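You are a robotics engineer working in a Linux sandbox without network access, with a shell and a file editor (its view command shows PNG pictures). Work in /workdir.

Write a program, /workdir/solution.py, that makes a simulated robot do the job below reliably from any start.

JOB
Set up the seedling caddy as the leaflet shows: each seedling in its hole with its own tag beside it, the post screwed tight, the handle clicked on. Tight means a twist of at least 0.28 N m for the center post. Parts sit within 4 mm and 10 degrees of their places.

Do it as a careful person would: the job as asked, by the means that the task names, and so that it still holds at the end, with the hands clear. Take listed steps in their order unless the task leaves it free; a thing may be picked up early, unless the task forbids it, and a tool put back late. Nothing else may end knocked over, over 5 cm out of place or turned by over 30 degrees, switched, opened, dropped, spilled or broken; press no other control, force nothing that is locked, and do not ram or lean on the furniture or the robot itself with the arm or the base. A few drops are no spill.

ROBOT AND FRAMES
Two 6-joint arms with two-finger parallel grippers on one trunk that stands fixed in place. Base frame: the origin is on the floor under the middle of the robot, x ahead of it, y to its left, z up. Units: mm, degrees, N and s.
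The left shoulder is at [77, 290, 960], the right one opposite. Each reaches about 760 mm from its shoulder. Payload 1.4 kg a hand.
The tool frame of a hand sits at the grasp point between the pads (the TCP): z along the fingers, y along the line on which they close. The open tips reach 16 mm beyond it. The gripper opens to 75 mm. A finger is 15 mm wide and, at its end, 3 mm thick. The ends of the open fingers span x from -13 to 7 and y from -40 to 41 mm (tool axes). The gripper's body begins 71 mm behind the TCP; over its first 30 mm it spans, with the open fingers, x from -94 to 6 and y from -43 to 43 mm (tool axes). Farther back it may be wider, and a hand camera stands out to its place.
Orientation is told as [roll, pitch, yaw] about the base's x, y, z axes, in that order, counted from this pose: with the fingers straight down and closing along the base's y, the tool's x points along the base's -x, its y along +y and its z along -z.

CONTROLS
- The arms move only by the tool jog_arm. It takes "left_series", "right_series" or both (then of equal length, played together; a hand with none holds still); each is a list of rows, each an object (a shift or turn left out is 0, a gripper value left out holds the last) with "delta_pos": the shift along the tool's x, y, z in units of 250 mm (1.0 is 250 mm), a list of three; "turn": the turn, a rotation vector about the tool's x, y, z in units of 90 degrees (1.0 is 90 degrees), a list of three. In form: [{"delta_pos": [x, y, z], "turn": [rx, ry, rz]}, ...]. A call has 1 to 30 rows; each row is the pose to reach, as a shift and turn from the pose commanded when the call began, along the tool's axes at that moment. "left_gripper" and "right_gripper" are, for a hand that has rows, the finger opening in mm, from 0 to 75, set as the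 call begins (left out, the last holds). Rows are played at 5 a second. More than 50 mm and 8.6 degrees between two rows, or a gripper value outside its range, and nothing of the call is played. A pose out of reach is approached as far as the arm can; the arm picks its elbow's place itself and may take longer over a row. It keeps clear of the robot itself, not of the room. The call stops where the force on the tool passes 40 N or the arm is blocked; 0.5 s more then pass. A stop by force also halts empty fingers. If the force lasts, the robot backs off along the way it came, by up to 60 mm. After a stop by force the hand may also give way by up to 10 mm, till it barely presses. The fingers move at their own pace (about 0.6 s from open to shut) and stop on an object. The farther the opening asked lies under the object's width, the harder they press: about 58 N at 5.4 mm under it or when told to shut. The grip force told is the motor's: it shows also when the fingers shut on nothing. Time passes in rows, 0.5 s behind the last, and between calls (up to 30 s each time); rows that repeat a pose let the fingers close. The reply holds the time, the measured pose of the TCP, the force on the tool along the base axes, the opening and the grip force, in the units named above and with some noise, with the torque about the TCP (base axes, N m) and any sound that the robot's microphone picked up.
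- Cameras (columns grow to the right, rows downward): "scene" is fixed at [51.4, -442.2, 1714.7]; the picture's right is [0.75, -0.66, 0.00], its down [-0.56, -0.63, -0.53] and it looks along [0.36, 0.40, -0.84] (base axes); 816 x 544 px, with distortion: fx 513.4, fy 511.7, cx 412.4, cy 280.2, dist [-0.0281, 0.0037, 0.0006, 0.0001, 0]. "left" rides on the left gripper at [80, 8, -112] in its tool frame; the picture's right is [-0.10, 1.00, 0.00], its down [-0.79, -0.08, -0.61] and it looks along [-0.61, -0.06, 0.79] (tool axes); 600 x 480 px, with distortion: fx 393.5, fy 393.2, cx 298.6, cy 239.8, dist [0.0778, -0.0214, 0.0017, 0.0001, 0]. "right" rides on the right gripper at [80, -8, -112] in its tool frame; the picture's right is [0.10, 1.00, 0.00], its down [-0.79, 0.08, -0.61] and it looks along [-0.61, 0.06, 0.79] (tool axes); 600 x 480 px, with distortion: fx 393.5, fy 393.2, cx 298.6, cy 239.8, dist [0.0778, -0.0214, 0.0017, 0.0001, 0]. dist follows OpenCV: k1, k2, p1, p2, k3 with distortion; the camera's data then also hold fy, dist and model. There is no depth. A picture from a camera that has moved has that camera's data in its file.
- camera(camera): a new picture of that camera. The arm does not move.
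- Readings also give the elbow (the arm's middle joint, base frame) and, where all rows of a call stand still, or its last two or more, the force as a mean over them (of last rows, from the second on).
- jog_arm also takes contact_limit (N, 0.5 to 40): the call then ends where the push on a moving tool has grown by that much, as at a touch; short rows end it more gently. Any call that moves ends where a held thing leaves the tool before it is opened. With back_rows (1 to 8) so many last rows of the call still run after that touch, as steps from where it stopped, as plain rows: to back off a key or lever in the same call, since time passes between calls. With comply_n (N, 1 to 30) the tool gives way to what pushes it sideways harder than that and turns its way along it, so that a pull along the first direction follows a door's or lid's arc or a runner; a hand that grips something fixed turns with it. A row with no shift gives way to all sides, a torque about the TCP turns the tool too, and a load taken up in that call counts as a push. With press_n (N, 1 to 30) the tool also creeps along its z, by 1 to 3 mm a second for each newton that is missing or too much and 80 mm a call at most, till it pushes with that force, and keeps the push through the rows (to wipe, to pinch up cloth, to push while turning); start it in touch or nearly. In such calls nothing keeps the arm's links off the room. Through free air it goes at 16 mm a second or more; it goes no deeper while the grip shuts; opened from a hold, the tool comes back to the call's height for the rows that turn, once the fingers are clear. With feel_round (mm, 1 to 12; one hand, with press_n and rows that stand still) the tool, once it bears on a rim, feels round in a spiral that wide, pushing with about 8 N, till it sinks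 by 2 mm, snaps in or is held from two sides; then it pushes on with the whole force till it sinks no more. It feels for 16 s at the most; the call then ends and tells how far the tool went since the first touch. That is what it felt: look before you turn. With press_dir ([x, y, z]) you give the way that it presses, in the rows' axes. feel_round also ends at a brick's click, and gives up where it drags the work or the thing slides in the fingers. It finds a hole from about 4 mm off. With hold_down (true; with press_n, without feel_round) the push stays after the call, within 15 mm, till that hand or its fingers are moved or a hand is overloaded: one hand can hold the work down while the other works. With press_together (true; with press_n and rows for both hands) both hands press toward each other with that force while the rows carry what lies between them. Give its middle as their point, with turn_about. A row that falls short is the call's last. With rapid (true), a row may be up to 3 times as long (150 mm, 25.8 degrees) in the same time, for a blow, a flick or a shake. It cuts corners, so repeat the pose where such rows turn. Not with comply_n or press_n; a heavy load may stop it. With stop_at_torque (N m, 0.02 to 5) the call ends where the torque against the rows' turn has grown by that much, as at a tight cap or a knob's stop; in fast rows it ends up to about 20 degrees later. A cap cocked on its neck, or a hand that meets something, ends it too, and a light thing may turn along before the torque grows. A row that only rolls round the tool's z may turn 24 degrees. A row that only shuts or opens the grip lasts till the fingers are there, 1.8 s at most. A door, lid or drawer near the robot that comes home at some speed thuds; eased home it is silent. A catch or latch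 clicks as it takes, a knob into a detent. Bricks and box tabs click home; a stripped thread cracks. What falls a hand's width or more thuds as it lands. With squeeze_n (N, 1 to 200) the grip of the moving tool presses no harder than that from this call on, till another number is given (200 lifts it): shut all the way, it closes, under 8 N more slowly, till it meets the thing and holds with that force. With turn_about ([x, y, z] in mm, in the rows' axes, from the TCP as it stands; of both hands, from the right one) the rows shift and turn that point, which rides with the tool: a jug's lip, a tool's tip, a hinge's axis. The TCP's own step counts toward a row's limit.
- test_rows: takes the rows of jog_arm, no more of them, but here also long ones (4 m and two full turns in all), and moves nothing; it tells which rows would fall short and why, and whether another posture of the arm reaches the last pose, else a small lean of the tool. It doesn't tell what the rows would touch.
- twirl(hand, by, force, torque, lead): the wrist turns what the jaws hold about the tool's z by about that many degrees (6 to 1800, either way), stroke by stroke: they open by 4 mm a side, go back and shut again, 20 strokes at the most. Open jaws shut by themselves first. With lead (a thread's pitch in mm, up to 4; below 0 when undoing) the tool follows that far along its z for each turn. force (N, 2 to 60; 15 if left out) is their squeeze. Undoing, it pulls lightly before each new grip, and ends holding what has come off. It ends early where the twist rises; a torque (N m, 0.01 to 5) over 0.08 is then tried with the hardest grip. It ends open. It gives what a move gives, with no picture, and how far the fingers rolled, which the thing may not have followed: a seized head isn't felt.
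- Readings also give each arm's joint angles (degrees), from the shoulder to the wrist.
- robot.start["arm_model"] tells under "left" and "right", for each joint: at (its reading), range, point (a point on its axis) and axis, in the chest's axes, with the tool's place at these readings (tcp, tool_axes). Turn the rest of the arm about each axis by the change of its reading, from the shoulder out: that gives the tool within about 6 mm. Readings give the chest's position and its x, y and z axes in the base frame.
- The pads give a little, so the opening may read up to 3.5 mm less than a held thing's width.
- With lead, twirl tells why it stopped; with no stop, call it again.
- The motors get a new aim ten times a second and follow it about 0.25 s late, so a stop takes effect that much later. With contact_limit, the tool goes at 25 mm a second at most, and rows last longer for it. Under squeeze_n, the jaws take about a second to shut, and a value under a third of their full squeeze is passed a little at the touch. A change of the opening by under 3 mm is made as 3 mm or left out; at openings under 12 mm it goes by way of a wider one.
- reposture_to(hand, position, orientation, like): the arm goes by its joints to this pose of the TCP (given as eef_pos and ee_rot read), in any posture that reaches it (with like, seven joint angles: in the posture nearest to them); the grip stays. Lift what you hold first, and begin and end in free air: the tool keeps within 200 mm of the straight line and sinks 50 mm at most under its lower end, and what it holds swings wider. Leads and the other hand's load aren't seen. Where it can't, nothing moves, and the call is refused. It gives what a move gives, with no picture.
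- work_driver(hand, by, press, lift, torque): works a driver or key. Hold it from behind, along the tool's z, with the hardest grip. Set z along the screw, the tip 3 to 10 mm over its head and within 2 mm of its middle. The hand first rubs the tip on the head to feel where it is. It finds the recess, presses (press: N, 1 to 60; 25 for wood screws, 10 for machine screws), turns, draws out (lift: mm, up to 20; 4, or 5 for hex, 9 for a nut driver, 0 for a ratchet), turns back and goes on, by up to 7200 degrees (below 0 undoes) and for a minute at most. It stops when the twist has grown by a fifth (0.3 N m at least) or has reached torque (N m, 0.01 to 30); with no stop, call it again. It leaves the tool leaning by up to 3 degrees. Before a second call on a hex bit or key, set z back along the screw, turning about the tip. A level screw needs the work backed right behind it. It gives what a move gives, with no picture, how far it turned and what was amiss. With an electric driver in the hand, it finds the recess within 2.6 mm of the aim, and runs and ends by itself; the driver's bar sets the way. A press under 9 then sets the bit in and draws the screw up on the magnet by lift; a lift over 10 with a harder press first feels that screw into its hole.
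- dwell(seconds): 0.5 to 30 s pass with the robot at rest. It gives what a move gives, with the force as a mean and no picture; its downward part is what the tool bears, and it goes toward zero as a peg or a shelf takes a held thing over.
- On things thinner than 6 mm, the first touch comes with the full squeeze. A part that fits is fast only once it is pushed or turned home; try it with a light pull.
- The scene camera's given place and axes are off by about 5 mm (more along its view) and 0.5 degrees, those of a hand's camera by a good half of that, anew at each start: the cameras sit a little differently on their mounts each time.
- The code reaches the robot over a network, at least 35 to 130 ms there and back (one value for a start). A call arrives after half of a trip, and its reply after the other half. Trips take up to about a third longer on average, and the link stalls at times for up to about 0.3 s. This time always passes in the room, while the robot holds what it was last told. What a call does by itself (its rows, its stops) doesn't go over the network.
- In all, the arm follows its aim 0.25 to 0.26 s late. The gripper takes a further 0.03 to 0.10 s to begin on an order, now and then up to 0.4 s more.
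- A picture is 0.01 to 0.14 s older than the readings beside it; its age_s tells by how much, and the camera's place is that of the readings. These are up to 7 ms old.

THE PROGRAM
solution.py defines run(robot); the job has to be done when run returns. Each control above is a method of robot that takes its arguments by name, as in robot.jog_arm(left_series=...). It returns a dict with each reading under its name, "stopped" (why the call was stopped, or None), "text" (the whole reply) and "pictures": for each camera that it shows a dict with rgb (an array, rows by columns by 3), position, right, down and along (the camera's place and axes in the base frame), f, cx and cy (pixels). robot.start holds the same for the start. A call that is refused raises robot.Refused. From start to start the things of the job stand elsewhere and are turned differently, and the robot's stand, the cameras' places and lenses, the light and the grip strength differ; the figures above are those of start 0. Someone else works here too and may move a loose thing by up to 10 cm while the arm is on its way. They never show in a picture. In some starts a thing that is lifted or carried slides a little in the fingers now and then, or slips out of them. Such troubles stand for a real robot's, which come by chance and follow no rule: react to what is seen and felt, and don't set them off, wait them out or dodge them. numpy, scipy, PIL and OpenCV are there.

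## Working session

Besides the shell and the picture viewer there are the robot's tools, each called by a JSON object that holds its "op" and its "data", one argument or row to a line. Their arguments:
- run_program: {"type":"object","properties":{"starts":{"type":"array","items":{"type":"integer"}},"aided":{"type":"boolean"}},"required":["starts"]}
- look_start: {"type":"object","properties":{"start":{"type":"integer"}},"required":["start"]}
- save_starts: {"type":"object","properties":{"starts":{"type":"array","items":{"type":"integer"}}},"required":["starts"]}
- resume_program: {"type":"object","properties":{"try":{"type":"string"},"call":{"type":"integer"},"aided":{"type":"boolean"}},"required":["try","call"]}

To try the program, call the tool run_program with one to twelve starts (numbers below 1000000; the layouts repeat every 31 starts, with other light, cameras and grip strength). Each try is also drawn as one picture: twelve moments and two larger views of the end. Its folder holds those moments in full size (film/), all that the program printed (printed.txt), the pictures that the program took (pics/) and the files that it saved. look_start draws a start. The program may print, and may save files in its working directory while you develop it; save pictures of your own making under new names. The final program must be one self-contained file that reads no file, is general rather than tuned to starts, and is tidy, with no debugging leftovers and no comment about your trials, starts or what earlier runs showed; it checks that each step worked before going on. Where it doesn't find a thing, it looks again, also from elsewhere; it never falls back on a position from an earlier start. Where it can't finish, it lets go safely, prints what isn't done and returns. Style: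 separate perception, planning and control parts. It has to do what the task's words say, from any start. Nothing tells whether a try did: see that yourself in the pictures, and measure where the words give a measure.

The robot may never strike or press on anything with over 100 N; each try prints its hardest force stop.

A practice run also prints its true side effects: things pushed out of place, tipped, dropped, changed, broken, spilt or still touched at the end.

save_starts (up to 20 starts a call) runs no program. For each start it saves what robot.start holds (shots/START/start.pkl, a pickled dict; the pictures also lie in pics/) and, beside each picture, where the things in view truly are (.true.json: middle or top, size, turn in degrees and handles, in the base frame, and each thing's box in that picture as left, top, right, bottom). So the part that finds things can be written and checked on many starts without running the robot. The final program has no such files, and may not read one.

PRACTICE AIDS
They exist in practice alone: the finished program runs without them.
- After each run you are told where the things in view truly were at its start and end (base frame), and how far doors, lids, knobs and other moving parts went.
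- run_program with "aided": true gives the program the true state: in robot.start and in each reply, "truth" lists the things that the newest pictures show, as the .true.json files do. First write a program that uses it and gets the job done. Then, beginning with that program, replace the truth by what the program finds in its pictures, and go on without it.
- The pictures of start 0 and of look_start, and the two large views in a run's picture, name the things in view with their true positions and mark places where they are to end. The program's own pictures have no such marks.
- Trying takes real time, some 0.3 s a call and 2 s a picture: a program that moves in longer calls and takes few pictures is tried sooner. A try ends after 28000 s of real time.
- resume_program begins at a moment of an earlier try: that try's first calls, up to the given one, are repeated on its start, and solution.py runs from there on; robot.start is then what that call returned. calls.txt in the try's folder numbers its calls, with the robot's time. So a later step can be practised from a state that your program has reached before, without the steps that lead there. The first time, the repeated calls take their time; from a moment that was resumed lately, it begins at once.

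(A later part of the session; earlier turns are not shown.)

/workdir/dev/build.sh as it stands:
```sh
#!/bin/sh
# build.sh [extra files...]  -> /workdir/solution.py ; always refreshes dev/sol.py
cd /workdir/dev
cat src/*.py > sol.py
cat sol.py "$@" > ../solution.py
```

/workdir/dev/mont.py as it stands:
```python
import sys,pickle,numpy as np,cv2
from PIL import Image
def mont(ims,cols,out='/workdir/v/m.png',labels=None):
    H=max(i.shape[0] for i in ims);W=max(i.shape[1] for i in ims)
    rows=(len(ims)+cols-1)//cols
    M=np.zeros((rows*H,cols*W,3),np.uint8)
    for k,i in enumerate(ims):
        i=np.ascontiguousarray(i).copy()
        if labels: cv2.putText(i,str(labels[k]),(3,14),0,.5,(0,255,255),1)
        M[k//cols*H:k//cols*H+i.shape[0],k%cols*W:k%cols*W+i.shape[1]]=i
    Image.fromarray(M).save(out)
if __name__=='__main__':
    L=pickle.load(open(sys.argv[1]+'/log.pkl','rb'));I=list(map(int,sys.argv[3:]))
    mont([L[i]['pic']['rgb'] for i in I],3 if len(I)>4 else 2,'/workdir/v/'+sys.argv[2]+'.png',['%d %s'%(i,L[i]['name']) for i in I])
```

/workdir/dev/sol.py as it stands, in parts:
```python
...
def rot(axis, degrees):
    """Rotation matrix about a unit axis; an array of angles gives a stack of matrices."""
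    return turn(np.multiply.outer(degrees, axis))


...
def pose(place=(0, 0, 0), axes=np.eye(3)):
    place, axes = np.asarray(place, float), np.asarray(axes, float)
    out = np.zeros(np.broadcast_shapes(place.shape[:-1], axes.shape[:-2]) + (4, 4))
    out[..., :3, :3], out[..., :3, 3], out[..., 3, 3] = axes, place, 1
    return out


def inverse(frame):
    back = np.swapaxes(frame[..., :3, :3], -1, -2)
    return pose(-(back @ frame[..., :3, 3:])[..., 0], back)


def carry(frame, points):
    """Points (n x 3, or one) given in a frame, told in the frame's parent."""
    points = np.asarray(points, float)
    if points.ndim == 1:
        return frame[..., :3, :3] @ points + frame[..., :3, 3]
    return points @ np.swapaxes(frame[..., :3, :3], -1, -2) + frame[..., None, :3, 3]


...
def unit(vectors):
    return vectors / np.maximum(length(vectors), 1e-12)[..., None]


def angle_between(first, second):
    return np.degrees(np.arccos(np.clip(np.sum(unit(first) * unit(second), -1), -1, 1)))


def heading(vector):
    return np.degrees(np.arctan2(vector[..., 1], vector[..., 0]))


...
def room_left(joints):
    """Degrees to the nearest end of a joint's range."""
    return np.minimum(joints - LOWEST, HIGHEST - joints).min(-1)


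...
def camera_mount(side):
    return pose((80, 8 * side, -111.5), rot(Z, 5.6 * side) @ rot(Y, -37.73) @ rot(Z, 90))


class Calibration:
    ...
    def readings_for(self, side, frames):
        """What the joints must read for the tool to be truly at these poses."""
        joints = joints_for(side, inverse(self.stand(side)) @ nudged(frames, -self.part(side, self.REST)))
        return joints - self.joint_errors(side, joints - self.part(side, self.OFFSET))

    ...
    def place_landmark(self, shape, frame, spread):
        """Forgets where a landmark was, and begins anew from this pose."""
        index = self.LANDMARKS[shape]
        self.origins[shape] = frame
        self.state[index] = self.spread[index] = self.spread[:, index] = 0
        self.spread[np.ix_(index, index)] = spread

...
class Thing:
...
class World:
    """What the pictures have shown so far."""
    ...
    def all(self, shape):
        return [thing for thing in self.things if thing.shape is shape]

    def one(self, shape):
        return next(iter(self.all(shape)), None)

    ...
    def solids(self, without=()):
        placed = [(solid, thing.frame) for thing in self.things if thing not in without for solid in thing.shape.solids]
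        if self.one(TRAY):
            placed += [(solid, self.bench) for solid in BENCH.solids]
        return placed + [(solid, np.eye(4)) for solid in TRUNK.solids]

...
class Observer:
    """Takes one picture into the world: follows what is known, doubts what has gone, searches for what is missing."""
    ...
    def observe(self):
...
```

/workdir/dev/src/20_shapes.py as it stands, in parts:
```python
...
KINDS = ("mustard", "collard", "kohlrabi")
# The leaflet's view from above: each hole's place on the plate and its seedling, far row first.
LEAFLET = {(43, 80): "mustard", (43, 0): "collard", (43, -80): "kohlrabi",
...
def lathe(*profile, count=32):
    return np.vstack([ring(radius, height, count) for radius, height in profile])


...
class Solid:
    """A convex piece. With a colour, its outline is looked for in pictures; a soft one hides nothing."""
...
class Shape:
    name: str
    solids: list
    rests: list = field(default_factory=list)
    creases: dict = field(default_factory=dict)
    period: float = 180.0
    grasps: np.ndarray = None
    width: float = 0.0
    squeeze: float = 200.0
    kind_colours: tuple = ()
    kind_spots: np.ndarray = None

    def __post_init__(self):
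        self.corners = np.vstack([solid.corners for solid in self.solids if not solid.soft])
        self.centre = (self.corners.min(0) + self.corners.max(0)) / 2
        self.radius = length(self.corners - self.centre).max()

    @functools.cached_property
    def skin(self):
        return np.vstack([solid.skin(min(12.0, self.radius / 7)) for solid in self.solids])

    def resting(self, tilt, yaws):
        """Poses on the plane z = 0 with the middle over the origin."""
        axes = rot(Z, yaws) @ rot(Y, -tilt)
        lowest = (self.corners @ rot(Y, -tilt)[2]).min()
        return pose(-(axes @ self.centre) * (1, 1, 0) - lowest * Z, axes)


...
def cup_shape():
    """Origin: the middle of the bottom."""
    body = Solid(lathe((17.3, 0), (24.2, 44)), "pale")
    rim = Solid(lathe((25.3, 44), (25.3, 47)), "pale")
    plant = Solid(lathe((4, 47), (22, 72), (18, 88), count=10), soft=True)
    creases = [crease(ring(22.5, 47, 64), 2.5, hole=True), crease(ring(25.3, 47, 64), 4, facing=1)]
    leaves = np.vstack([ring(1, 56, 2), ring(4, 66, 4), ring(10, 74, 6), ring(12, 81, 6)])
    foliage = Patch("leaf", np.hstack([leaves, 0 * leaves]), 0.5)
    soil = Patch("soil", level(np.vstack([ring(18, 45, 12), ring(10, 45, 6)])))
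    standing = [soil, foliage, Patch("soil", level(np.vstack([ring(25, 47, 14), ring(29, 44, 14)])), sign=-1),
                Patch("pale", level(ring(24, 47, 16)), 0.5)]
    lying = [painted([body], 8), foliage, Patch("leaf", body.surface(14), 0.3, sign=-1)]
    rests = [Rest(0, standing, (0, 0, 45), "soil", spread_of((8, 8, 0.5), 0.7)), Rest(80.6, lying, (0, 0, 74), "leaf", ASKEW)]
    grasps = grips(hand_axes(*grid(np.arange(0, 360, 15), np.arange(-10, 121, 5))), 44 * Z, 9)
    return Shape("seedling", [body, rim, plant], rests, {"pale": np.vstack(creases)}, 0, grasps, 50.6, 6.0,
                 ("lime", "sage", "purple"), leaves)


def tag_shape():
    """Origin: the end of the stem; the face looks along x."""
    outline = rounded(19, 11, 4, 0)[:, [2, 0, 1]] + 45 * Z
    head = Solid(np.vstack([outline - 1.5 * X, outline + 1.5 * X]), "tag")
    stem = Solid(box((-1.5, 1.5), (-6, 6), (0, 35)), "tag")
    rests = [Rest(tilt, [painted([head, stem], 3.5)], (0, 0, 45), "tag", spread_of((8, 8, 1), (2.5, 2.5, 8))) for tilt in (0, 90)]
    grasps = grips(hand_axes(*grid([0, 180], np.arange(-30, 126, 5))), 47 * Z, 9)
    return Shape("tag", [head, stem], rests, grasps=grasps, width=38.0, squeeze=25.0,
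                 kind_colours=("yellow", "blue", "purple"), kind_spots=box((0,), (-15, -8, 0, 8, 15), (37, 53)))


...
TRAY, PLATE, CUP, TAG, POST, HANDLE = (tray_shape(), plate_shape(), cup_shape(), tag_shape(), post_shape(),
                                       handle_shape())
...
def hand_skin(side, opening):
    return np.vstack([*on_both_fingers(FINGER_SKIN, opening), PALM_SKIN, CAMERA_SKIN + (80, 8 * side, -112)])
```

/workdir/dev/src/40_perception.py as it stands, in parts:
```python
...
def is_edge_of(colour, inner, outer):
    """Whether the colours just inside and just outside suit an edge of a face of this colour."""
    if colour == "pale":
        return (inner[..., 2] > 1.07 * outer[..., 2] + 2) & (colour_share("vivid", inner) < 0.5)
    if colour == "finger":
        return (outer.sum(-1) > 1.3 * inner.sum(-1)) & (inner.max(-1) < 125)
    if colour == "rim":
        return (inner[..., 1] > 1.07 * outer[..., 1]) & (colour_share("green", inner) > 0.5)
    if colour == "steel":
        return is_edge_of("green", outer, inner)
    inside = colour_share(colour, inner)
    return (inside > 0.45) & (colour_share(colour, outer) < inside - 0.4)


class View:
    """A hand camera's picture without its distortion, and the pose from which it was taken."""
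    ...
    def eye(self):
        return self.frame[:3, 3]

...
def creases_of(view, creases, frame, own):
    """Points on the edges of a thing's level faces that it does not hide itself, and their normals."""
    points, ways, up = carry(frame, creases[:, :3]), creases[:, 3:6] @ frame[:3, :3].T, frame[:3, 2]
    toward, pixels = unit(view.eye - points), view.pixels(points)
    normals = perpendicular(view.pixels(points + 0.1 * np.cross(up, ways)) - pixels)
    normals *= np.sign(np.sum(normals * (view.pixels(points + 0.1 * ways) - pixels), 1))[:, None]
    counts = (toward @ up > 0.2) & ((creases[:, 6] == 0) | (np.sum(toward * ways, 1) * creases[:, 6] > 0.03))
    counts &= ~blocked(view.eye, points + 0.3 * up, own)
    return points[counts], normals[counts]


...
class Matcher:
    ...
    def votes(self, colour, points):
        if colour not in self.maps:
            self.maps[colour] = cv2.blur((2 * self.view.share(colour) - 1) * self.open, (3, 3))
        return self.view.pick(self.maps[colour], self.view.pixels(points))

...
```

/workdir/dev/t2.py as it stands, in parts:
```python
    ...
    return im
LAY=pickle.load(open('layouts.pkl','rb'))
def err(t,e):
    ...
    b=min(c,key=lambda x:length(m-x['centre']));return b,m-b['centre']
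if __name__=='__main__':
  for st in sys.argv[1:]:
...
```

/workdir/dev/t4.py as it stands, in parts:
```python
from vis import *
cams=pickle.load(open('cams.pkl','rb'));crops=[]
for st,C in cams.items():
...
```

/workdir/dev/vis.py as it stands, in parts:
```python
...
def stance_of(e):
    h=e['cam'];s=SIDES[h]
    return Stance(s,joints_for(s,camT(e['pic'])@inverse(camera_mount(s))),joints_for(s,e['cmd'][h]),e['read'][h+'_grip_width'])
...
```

View /workdir/v/m.png

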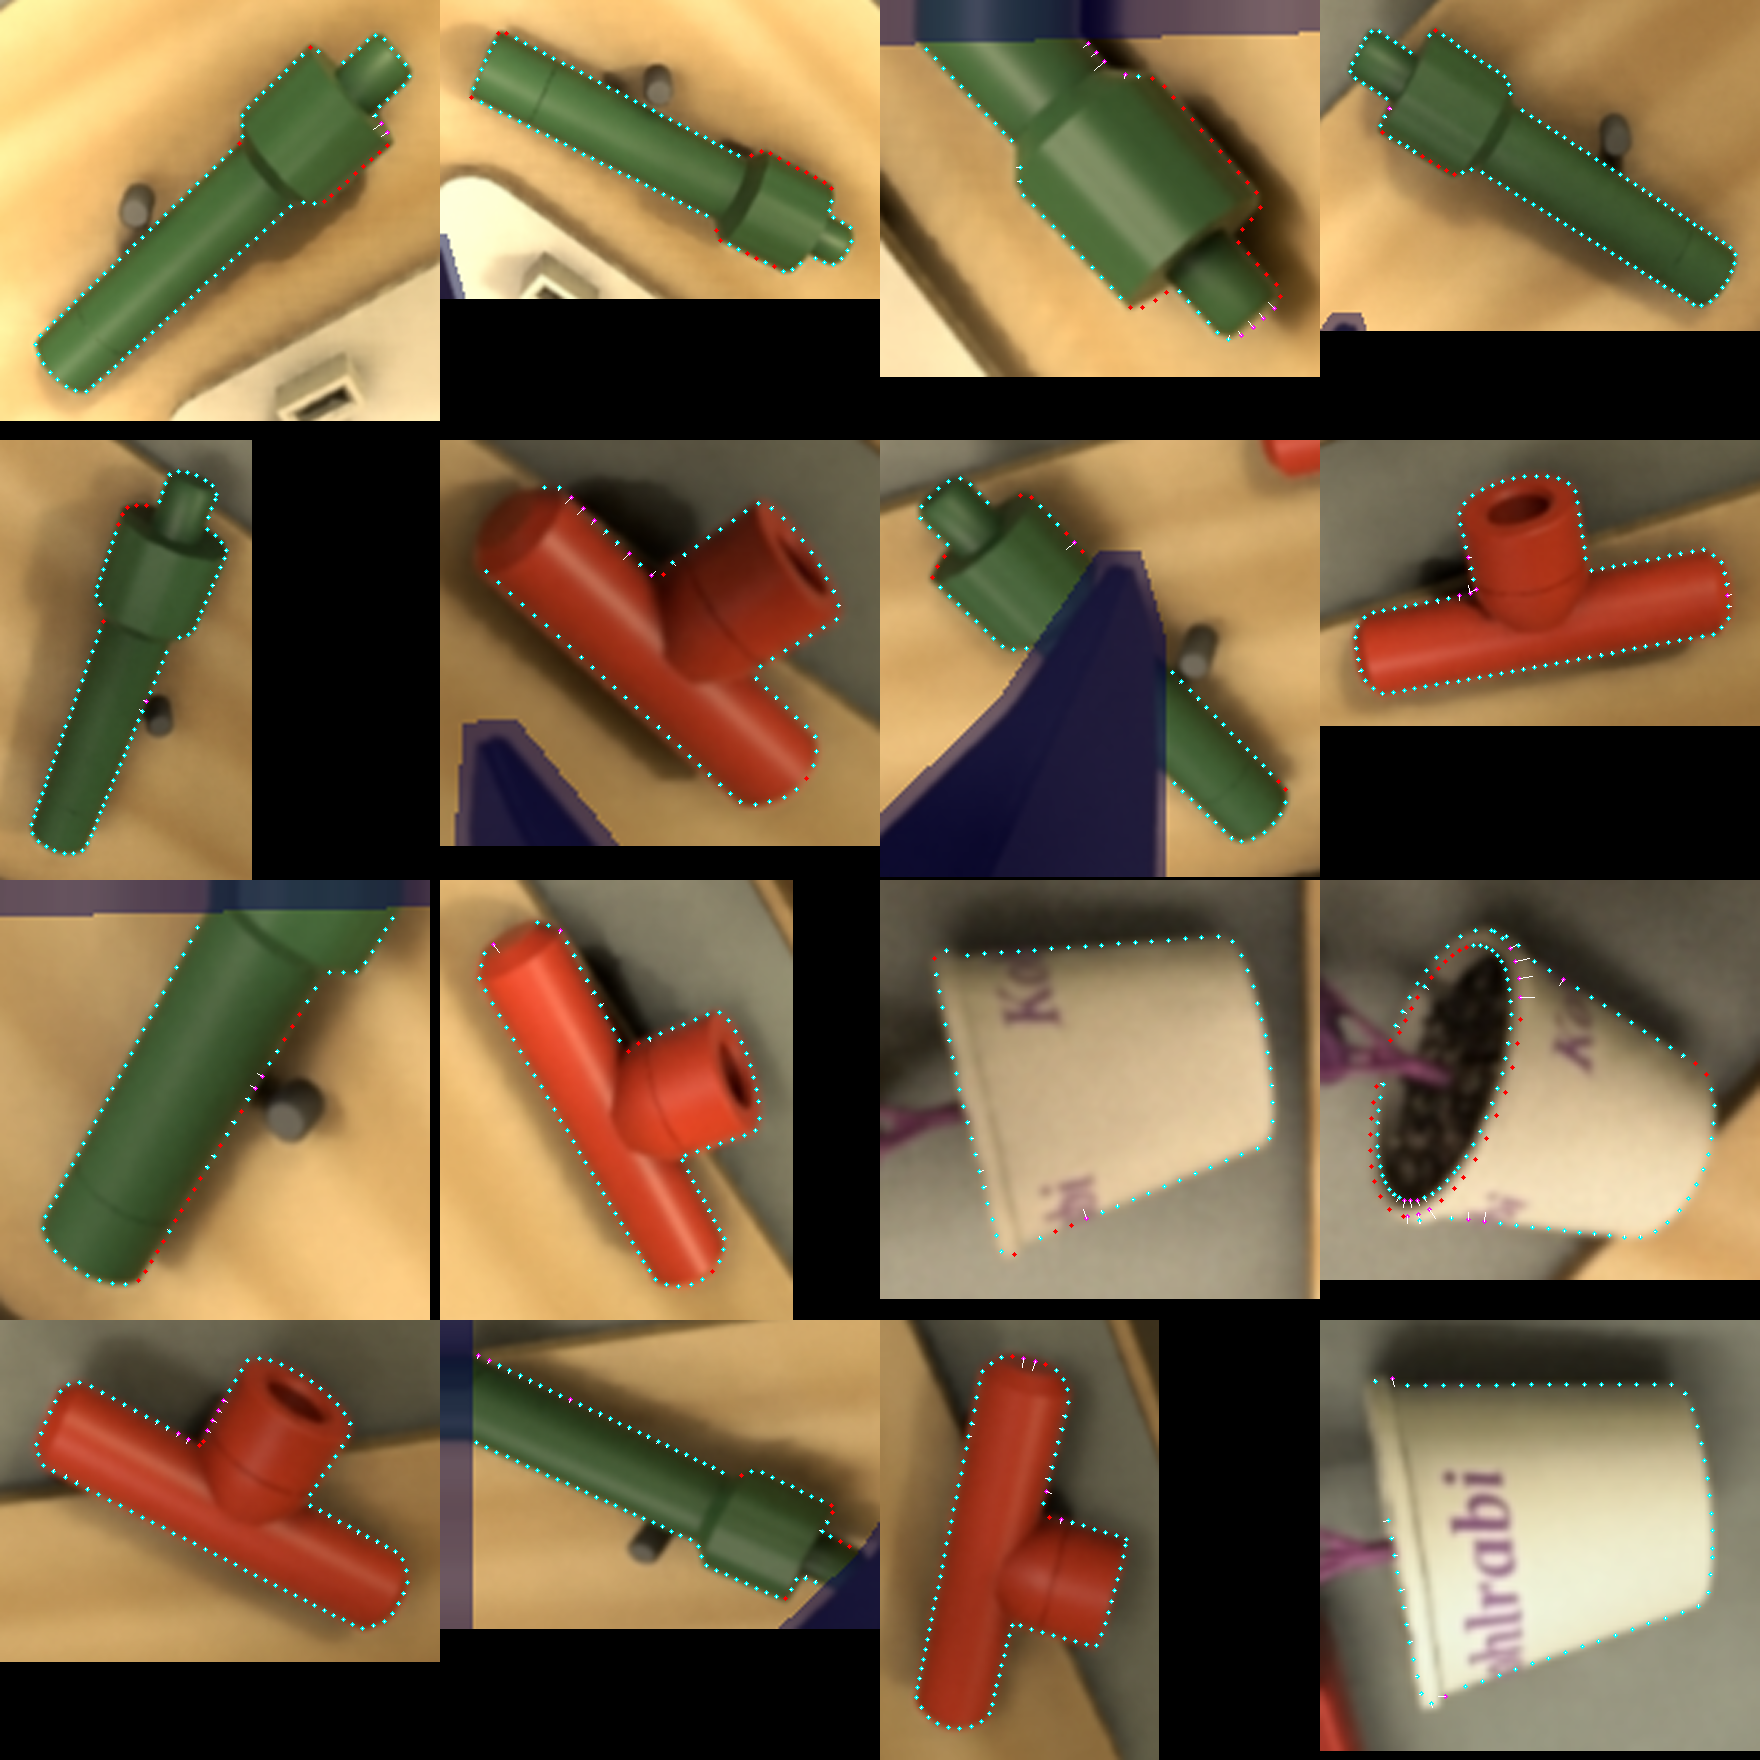

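```bash
cd /workdir/dev; python3 - <<'E'
p='src/40_perception.py';s=open(p).read()
s=s.replace('''    if colour == "steel":
        return is_edge_of("green", outer, inner)
''','''    if colour == "steel":
        return is_edge_of("green", outer, inner)
    if colour == "green":
        inside, outside = ((side[..., 1] + 6) / (np.maximum(side[..., 0], 0) + 6) for side in (inner, outer))
        return (inside > 1.02) & (inside > 1.12 * outside) & (outside < 1.15)
''')
s=s.replace("(np.sum(toward * ways, 1) * creases[:, 6] > 0.03))","(np.sum(toward * ways, 1) * creases[:, 6] > 0.03) & (up[2] > 0.6))")
open(p,'w').write(s)
p='src/20_shapes.py';s=open(p).read()
s=s.replace('''    body = Solid(lathe((17.3, 0), (24.2, 44)), "pale")
    rim = Solid(lathe((25.3, 44), (25.3, 47)), "pale")
''','''    body = Solid(lathe((17.5, 0), (25.2, 47)), "pale")
''').replace("[body, rim, plant]","[body, plant]")
s=s.replace("    squeeze: float = 200.0\n","    gap: float = 8.0\n    squeeze: float = 200.0\n")
s=s.replace('''{"pale": np.vstack(creases)}, 0, grasps, 50.6, 6.0,
                 ("lime", "sage", "purple"), leaves)''','''{"pale": np.vstack(creases)}, 0, grasps, width=50.4, gap=6.0,
                 squeeze=6.0, kind_colours=("lime", "sage", "purple"), kind_spots=leaves)''').replace("width=38.0, squeeze","width=38.0, gap=6.0, squeeze")
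open(p,'w').write(s)
E
cat > src/50_planning.py <<'E'


# ---------------------------------------------------------------------------------------------------
# Planning: where to look from, how to grasp, and which way to go
# ---------------------------------------------------------------------------------------------------

STANDOFF = 50.0
LIFT = 70.0
NEVER = np.inf


class Obstacles:
    """Placed solids, for clearance tests."""

    def __init__(self, placed):
        self.planes, bounds = [], []
        for solid, frame in placed:
            normals, corners = solid.planes[:, :3] @ frame[:3, :3].T, carry(frame, solid.corners)
            self.planes.append((normals.T, solid.planes[:, 3] - normals @ frame[:3, 3] + 3 * solid.soft))
            bounds.append((corners.min(0), corners.max(0)))
        self.low, self.high = np.moveaxis(np.array(bounds), 1, 0)

    def clearance(self, frames, skin, enough=15.0):
        """For each pose of a skin of points, its distance from the nearest solid, up to what is enough."""
        points = carry(frames.reshape(-1, 4, 4), skin)
        least = np.full(len(points), enough)
        near = np.all((points.min(1)[:, None] < self.high + enough) & (points.max(1)[:, None] > self.low - enough), -1)
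        for index in np.flatnonzero(near.any(0)):
            chosen = np.flatnonzero(near[:, index])
            close = np.all((points[chosen] > self.low[index] - enough) & (points[chosen] < self.high[index] + enough), -1)
            rows, columns = np.nonzero(close)
            normals, offsets = self.planes[index]
            np.minimum.at(least, chosen[rows], (points[chosen[rows], columns] @ normals + offsets).max(1))
        return least.reshape(frames.shape[:-2])


def lines(frames, ways, distances):
    """Each pose shifted along its way by each of the distances."""
    return pose(np.asarray(ways)[..., None, :] * np.asarray(distances, float)[:, None]) @ frames[..., None, :, :]


def shortfall(values, least, ample):
    """A cost of 1 at the least value that will do, falling to 0 at an ample one."""
    return np.where(values < least, NEVER, (np.clip(ample - values, 0, None) / (ample - least)) ** 2)


def cheapest(bounds, extra_cost, batch=24):
    """The index and the cost of the best choice, where the extra costs are slow to get and never negative."""
    order, best = np.argsort(bounds), (None, NEVER)
    for first in range(0, len(order), batch):
        chosen = order[first:first + batch]
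        chosen = chosen[bounds[chosen] < best[1]]
        if not len(chosen):
            break
        costs = bounds[chosen] + extra_cost(chosen)
        if costs.min() < best[1]:
            best = chosen[costs.argmin()], costs.min()
    return best


def off_centre(side, tools, point):
    """How far a point lies toward the border of the picture, which is at 1."""
    seen = carry(inverse(tools @ camera_mount(side)), point)
    across, down = np.degrees(np.arctan2(seen[..., 0], seen[..., 2])), np.degrees(np.arctan2(seen[..., 1], seen[..., 2]))
    return np.maximum(np.abs(across) / 35, np.abs(down + 6) / 24)


@dataclass
class Transfer:
    """One carry: the arm, the tool in the thing's frame, the thing's pose at the end, and the ways out at each end."""
    side: int
    grasp: np.ndarray
    goal: np.ndarray
    way_in: np.ndarray
    way_out: np.ndarray
    cost: float


class Station:
    """Rates tool poses at which a thing is taken up or set down."""
    WAYS = (0.0, 0.5, 1.0)

    def __init__(self, planner, side, thing, taking):
        self.planner, self.side, self.shape, self.taking = planner, side, thing.shape, taking
        self.obstacles = Obstacles(planner.world.solids(without=[thing]))
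        self.open_hand = hand_skin(side, self.shape.width + 2 * self.shape.gap)
        self.known = {}

    def bound(self, tools):
        """The cost that follows from the arm's posture alone."""
        room = self.planner.room(self.side, lines(tools, Z, (0, LIFT))).min(-1)
        return 3 * shortfall(room, 3, 20) + (angle_between(tools[..., :3, 2], -Z) / 50) ** 2

    def rate(self, frame, grasp):
        """The cost of how tight it is there, and the best way for the open hand to come or go."""
        tool = frame @ grasp
        key = np.round(tool[:3] * (30, 30, 30, 1)).astype(int).tobytes()
        if key not in self.known:
            self.known[key] = self.examine(frame, tool)
        return self.known[key]

    def examine(self, frame, tool):
        if self.obstacles.clearance(tool, self.open_hand, 2.0) < 1.5:
            return NEVER, Z
        ways = unit(np.outer(self.WAYS, Z) - np.outer(1 - np.array(self.WAYS), tool[:3, 2]))
        stops = lines(tool, ways, (0, 8, 18, 32, STANDOFF))
        gaps = self.obstacles.clearance(stops, self.open_hand, 12.0)
        own = Obstacles([(solid, frame) for solid in self.shape.solids]).clearance(stops, self.open_hand, 4.0)
        costs = 4 * shortfall(gaps.min(1), 1.5, 9) + shortfall(gaps[:, -1], 4, 12) + shortfall(own.min(1), 1, 4)
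        costs += shortfall(self.planner.room(self.side, stops).min(1), 2, 8)
        if self.taking:
            costs += 2 * np.clip(off_centre(self.side, stops[:, -1], carry(frame, self.shape.centre)) - 0.5, 0, 1) ** 2
        rise = self.obstacles.clearance(lines(tool, Z, (15, 35, LIFT)), hand_skin(self.side, self.shape.width), 8.0)
        return costs.min() + 2 * shortfall(rise.min(), 1.5, 8), ways[costs.argmin()]


class Planner:
    def __init__(self, world):
        self.world, self.calibration = world, world.calibration

    def room(self, side, tools):
        return room_left(self.calibration.readings_for(side, tools))

    def transfer(self, thing, start, goals, sides=(1, -1)):
        """The best single carry of a thing from a pose to one of the goals, or None."""
        plans, grasps = [], thing.shape.grasps
        for side in sides:
            pick, drop = Station(self, side, thing, True), Station(self, side, thing, False)
            first = pick.bound(start @ grasps)
            usable = grasps[np.isfinite(first)]
            if not len(usable):
                continue
            bounds = first[np.isfinite(first)] + drop.bound(goals[:, None] @ usable)

            def tightness(index):
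                goal, grasp = divmod(index, len(usable))
                cost = pick.rate(start, usable[grasp])[0]
                return cost + drop.rate(goals[goal], usable[grasp])[0] if cost < NEVER else NEVER

            index, cost = cheapest(bounds.ravel(), np.vectorize(tightness, otypes=[float]), 1)
            if index is not None:
                goal, grasp = goals[index // len(usable)], usable[index % len(usable)]
                plans.append(Transfer(side, grasp, goal, pick.rate(start, grasp)[1], drop.rate(goal, grasp)[1], cost))
        return min(plans, key=lambda plan: plan.cost, default=None)
E
cat > t6.py <<'E'
from vis import *
LAY=pickle.load(open('layouts.pkl','rb'))
def truth_world(k):
    w=World();T=pose((*LAY[k]['tray'],750));w.things.append(Thing(TRAY,T,np.eye(6)));w.calibration.place_landmark(TRAY,T,np.eye(6))
    for t in LAY[k]['things']:
        sh={'plate':PLATE,'seedling':CUP,'tag':TAG,'post':POST,'handle':HANDLE}.get(t['name'].split()[-1])
        if not sh: continue
        R=truthR(t,sh);c={PLATE:3.5,CUP:44,TAG:28,POST:53,HANDLE:18.5}[sh]
        th=Thing(sh,pose(np.array(t['centre'])-c*R[:,2],R),np.eye(6))
        if t['tilt']==0: th.frame[2,3]=761 if sh is PLATE else 750
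        if sh.kind_colours: th.votes[KINDS.index(t['name'].split()[0])]=5
        w.things.append(th)
    return w
def truthR(t,sh):
    if sh is PLATE or sh is TAG: return rot(Z,t['yaw']+90)
    if sh is HANDLE: return rot(Z,t['yaw']+90)@rot(Y,-t['tilt'])
    return rot(Z,t['yaw']+90)@rot(Y,-t['tilt'])
if __name__=='__main__':
    cams=pickle.load(open('cams.pkl','rb'))
    for st in (2,21,14,30,24):
        L=pickle.load(open('../runs/009_start%d/log.pkl'%st,'rb'));w=World()
        for e in L: w.log=[];Observer(w,View(e['pic']),stance_of(e)).observe()
        print(st,len(w.things),[(t.name,round(heading(t.frame[:3,2])),round(t.tilt)) for t in w.things if t.tilt>30],[(t['name'],t['yaw'],t['tilt']) for t in LAY[st]['things'] if t['tilt']>30])
E
./build.sh; python3 t6.py
```

```text
2 15 [('post', 103, 87), ('handle', 0, 103)] [('center post', -77.0, 87), ('carry handle', 91.0, 104)]
21 14 [('post', 13, 83), ('handle', 6, 103)] [('carry handle', 95.0, 104)]
14 16 [('post', 166, 99), ('handle', -27, 84)] [('center post', 167.0, 99), ('carry handle', 64.0, 79)]
30 15 [('post', -167, 87), ('handle', -7, 101), ('kohlrabi seedling', -90, 79)] [('kohlrabi seedling', -17.0, 80), ('center post', 14.0, 87), ('carry handle', 83.0, 102)]
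24 16 [('handle', -38, 96), ('post', 51, 87), ('kohlrabi seedling', -95, 79)] [('kohlrabi seedling', 179.0, 80), ('center post', -128.0, 86), ('carry handle', 52.0, 97)]
```

```bash
cd /workdir; ls dev dev/src; cat dev/build.sh; wc dev/src/*
```

```text
dev:
ba.pkl
ba.py
ba2.pkl
ba2.py
ba3.py
ba4.py
base.py
body.py
body2.py
build.sh
cal.pkl
cams.pkl
crop.py
ex1.py
ex2.py
ex3.py
ex4.py
ex5.py
ex6.py
fitlib.py
geo1.py
geo2.py
geo3.py
geo4.py
geo5.py
geo6.py
geo7.py
geo8.py
kin0.py
layouts.pkl
leaf.py
mont.py
plateT.pkl
sol.py
src
t.py
t1.py
t2.py
t3.py
t4.py
t5.py
t6.py
tagT.pkl
trayT.pkl
vis.py

dev/src:
10_basics.py
20_shapes.py
30_kinematics.py
40_perception.py
45_calibration.py
47_world.py
50_planning.py
#!/bin/sh
# build.sh [extra files...]  -> /workdir/solution.py ; always refreshes dev/sol.py
cd /workdir/dev
cat src/*.py > sol.py
cat sol.py "$@" > ../solution.py
   98   399  3205 dev/src/10_basics.py
  276  1739 14059 dev/src/20_shapes.py
   65   382  3009 dev/src/30_kinematics.py
  337  2072 17844 dev/src/40_perception.py
  104   677  5511 dev/src/45_calibration.py
  221  1012 10481 dev/src/47_world.py
  144   755  6798 dev/src/50_planning.py
 1245  7036 60907 total
```

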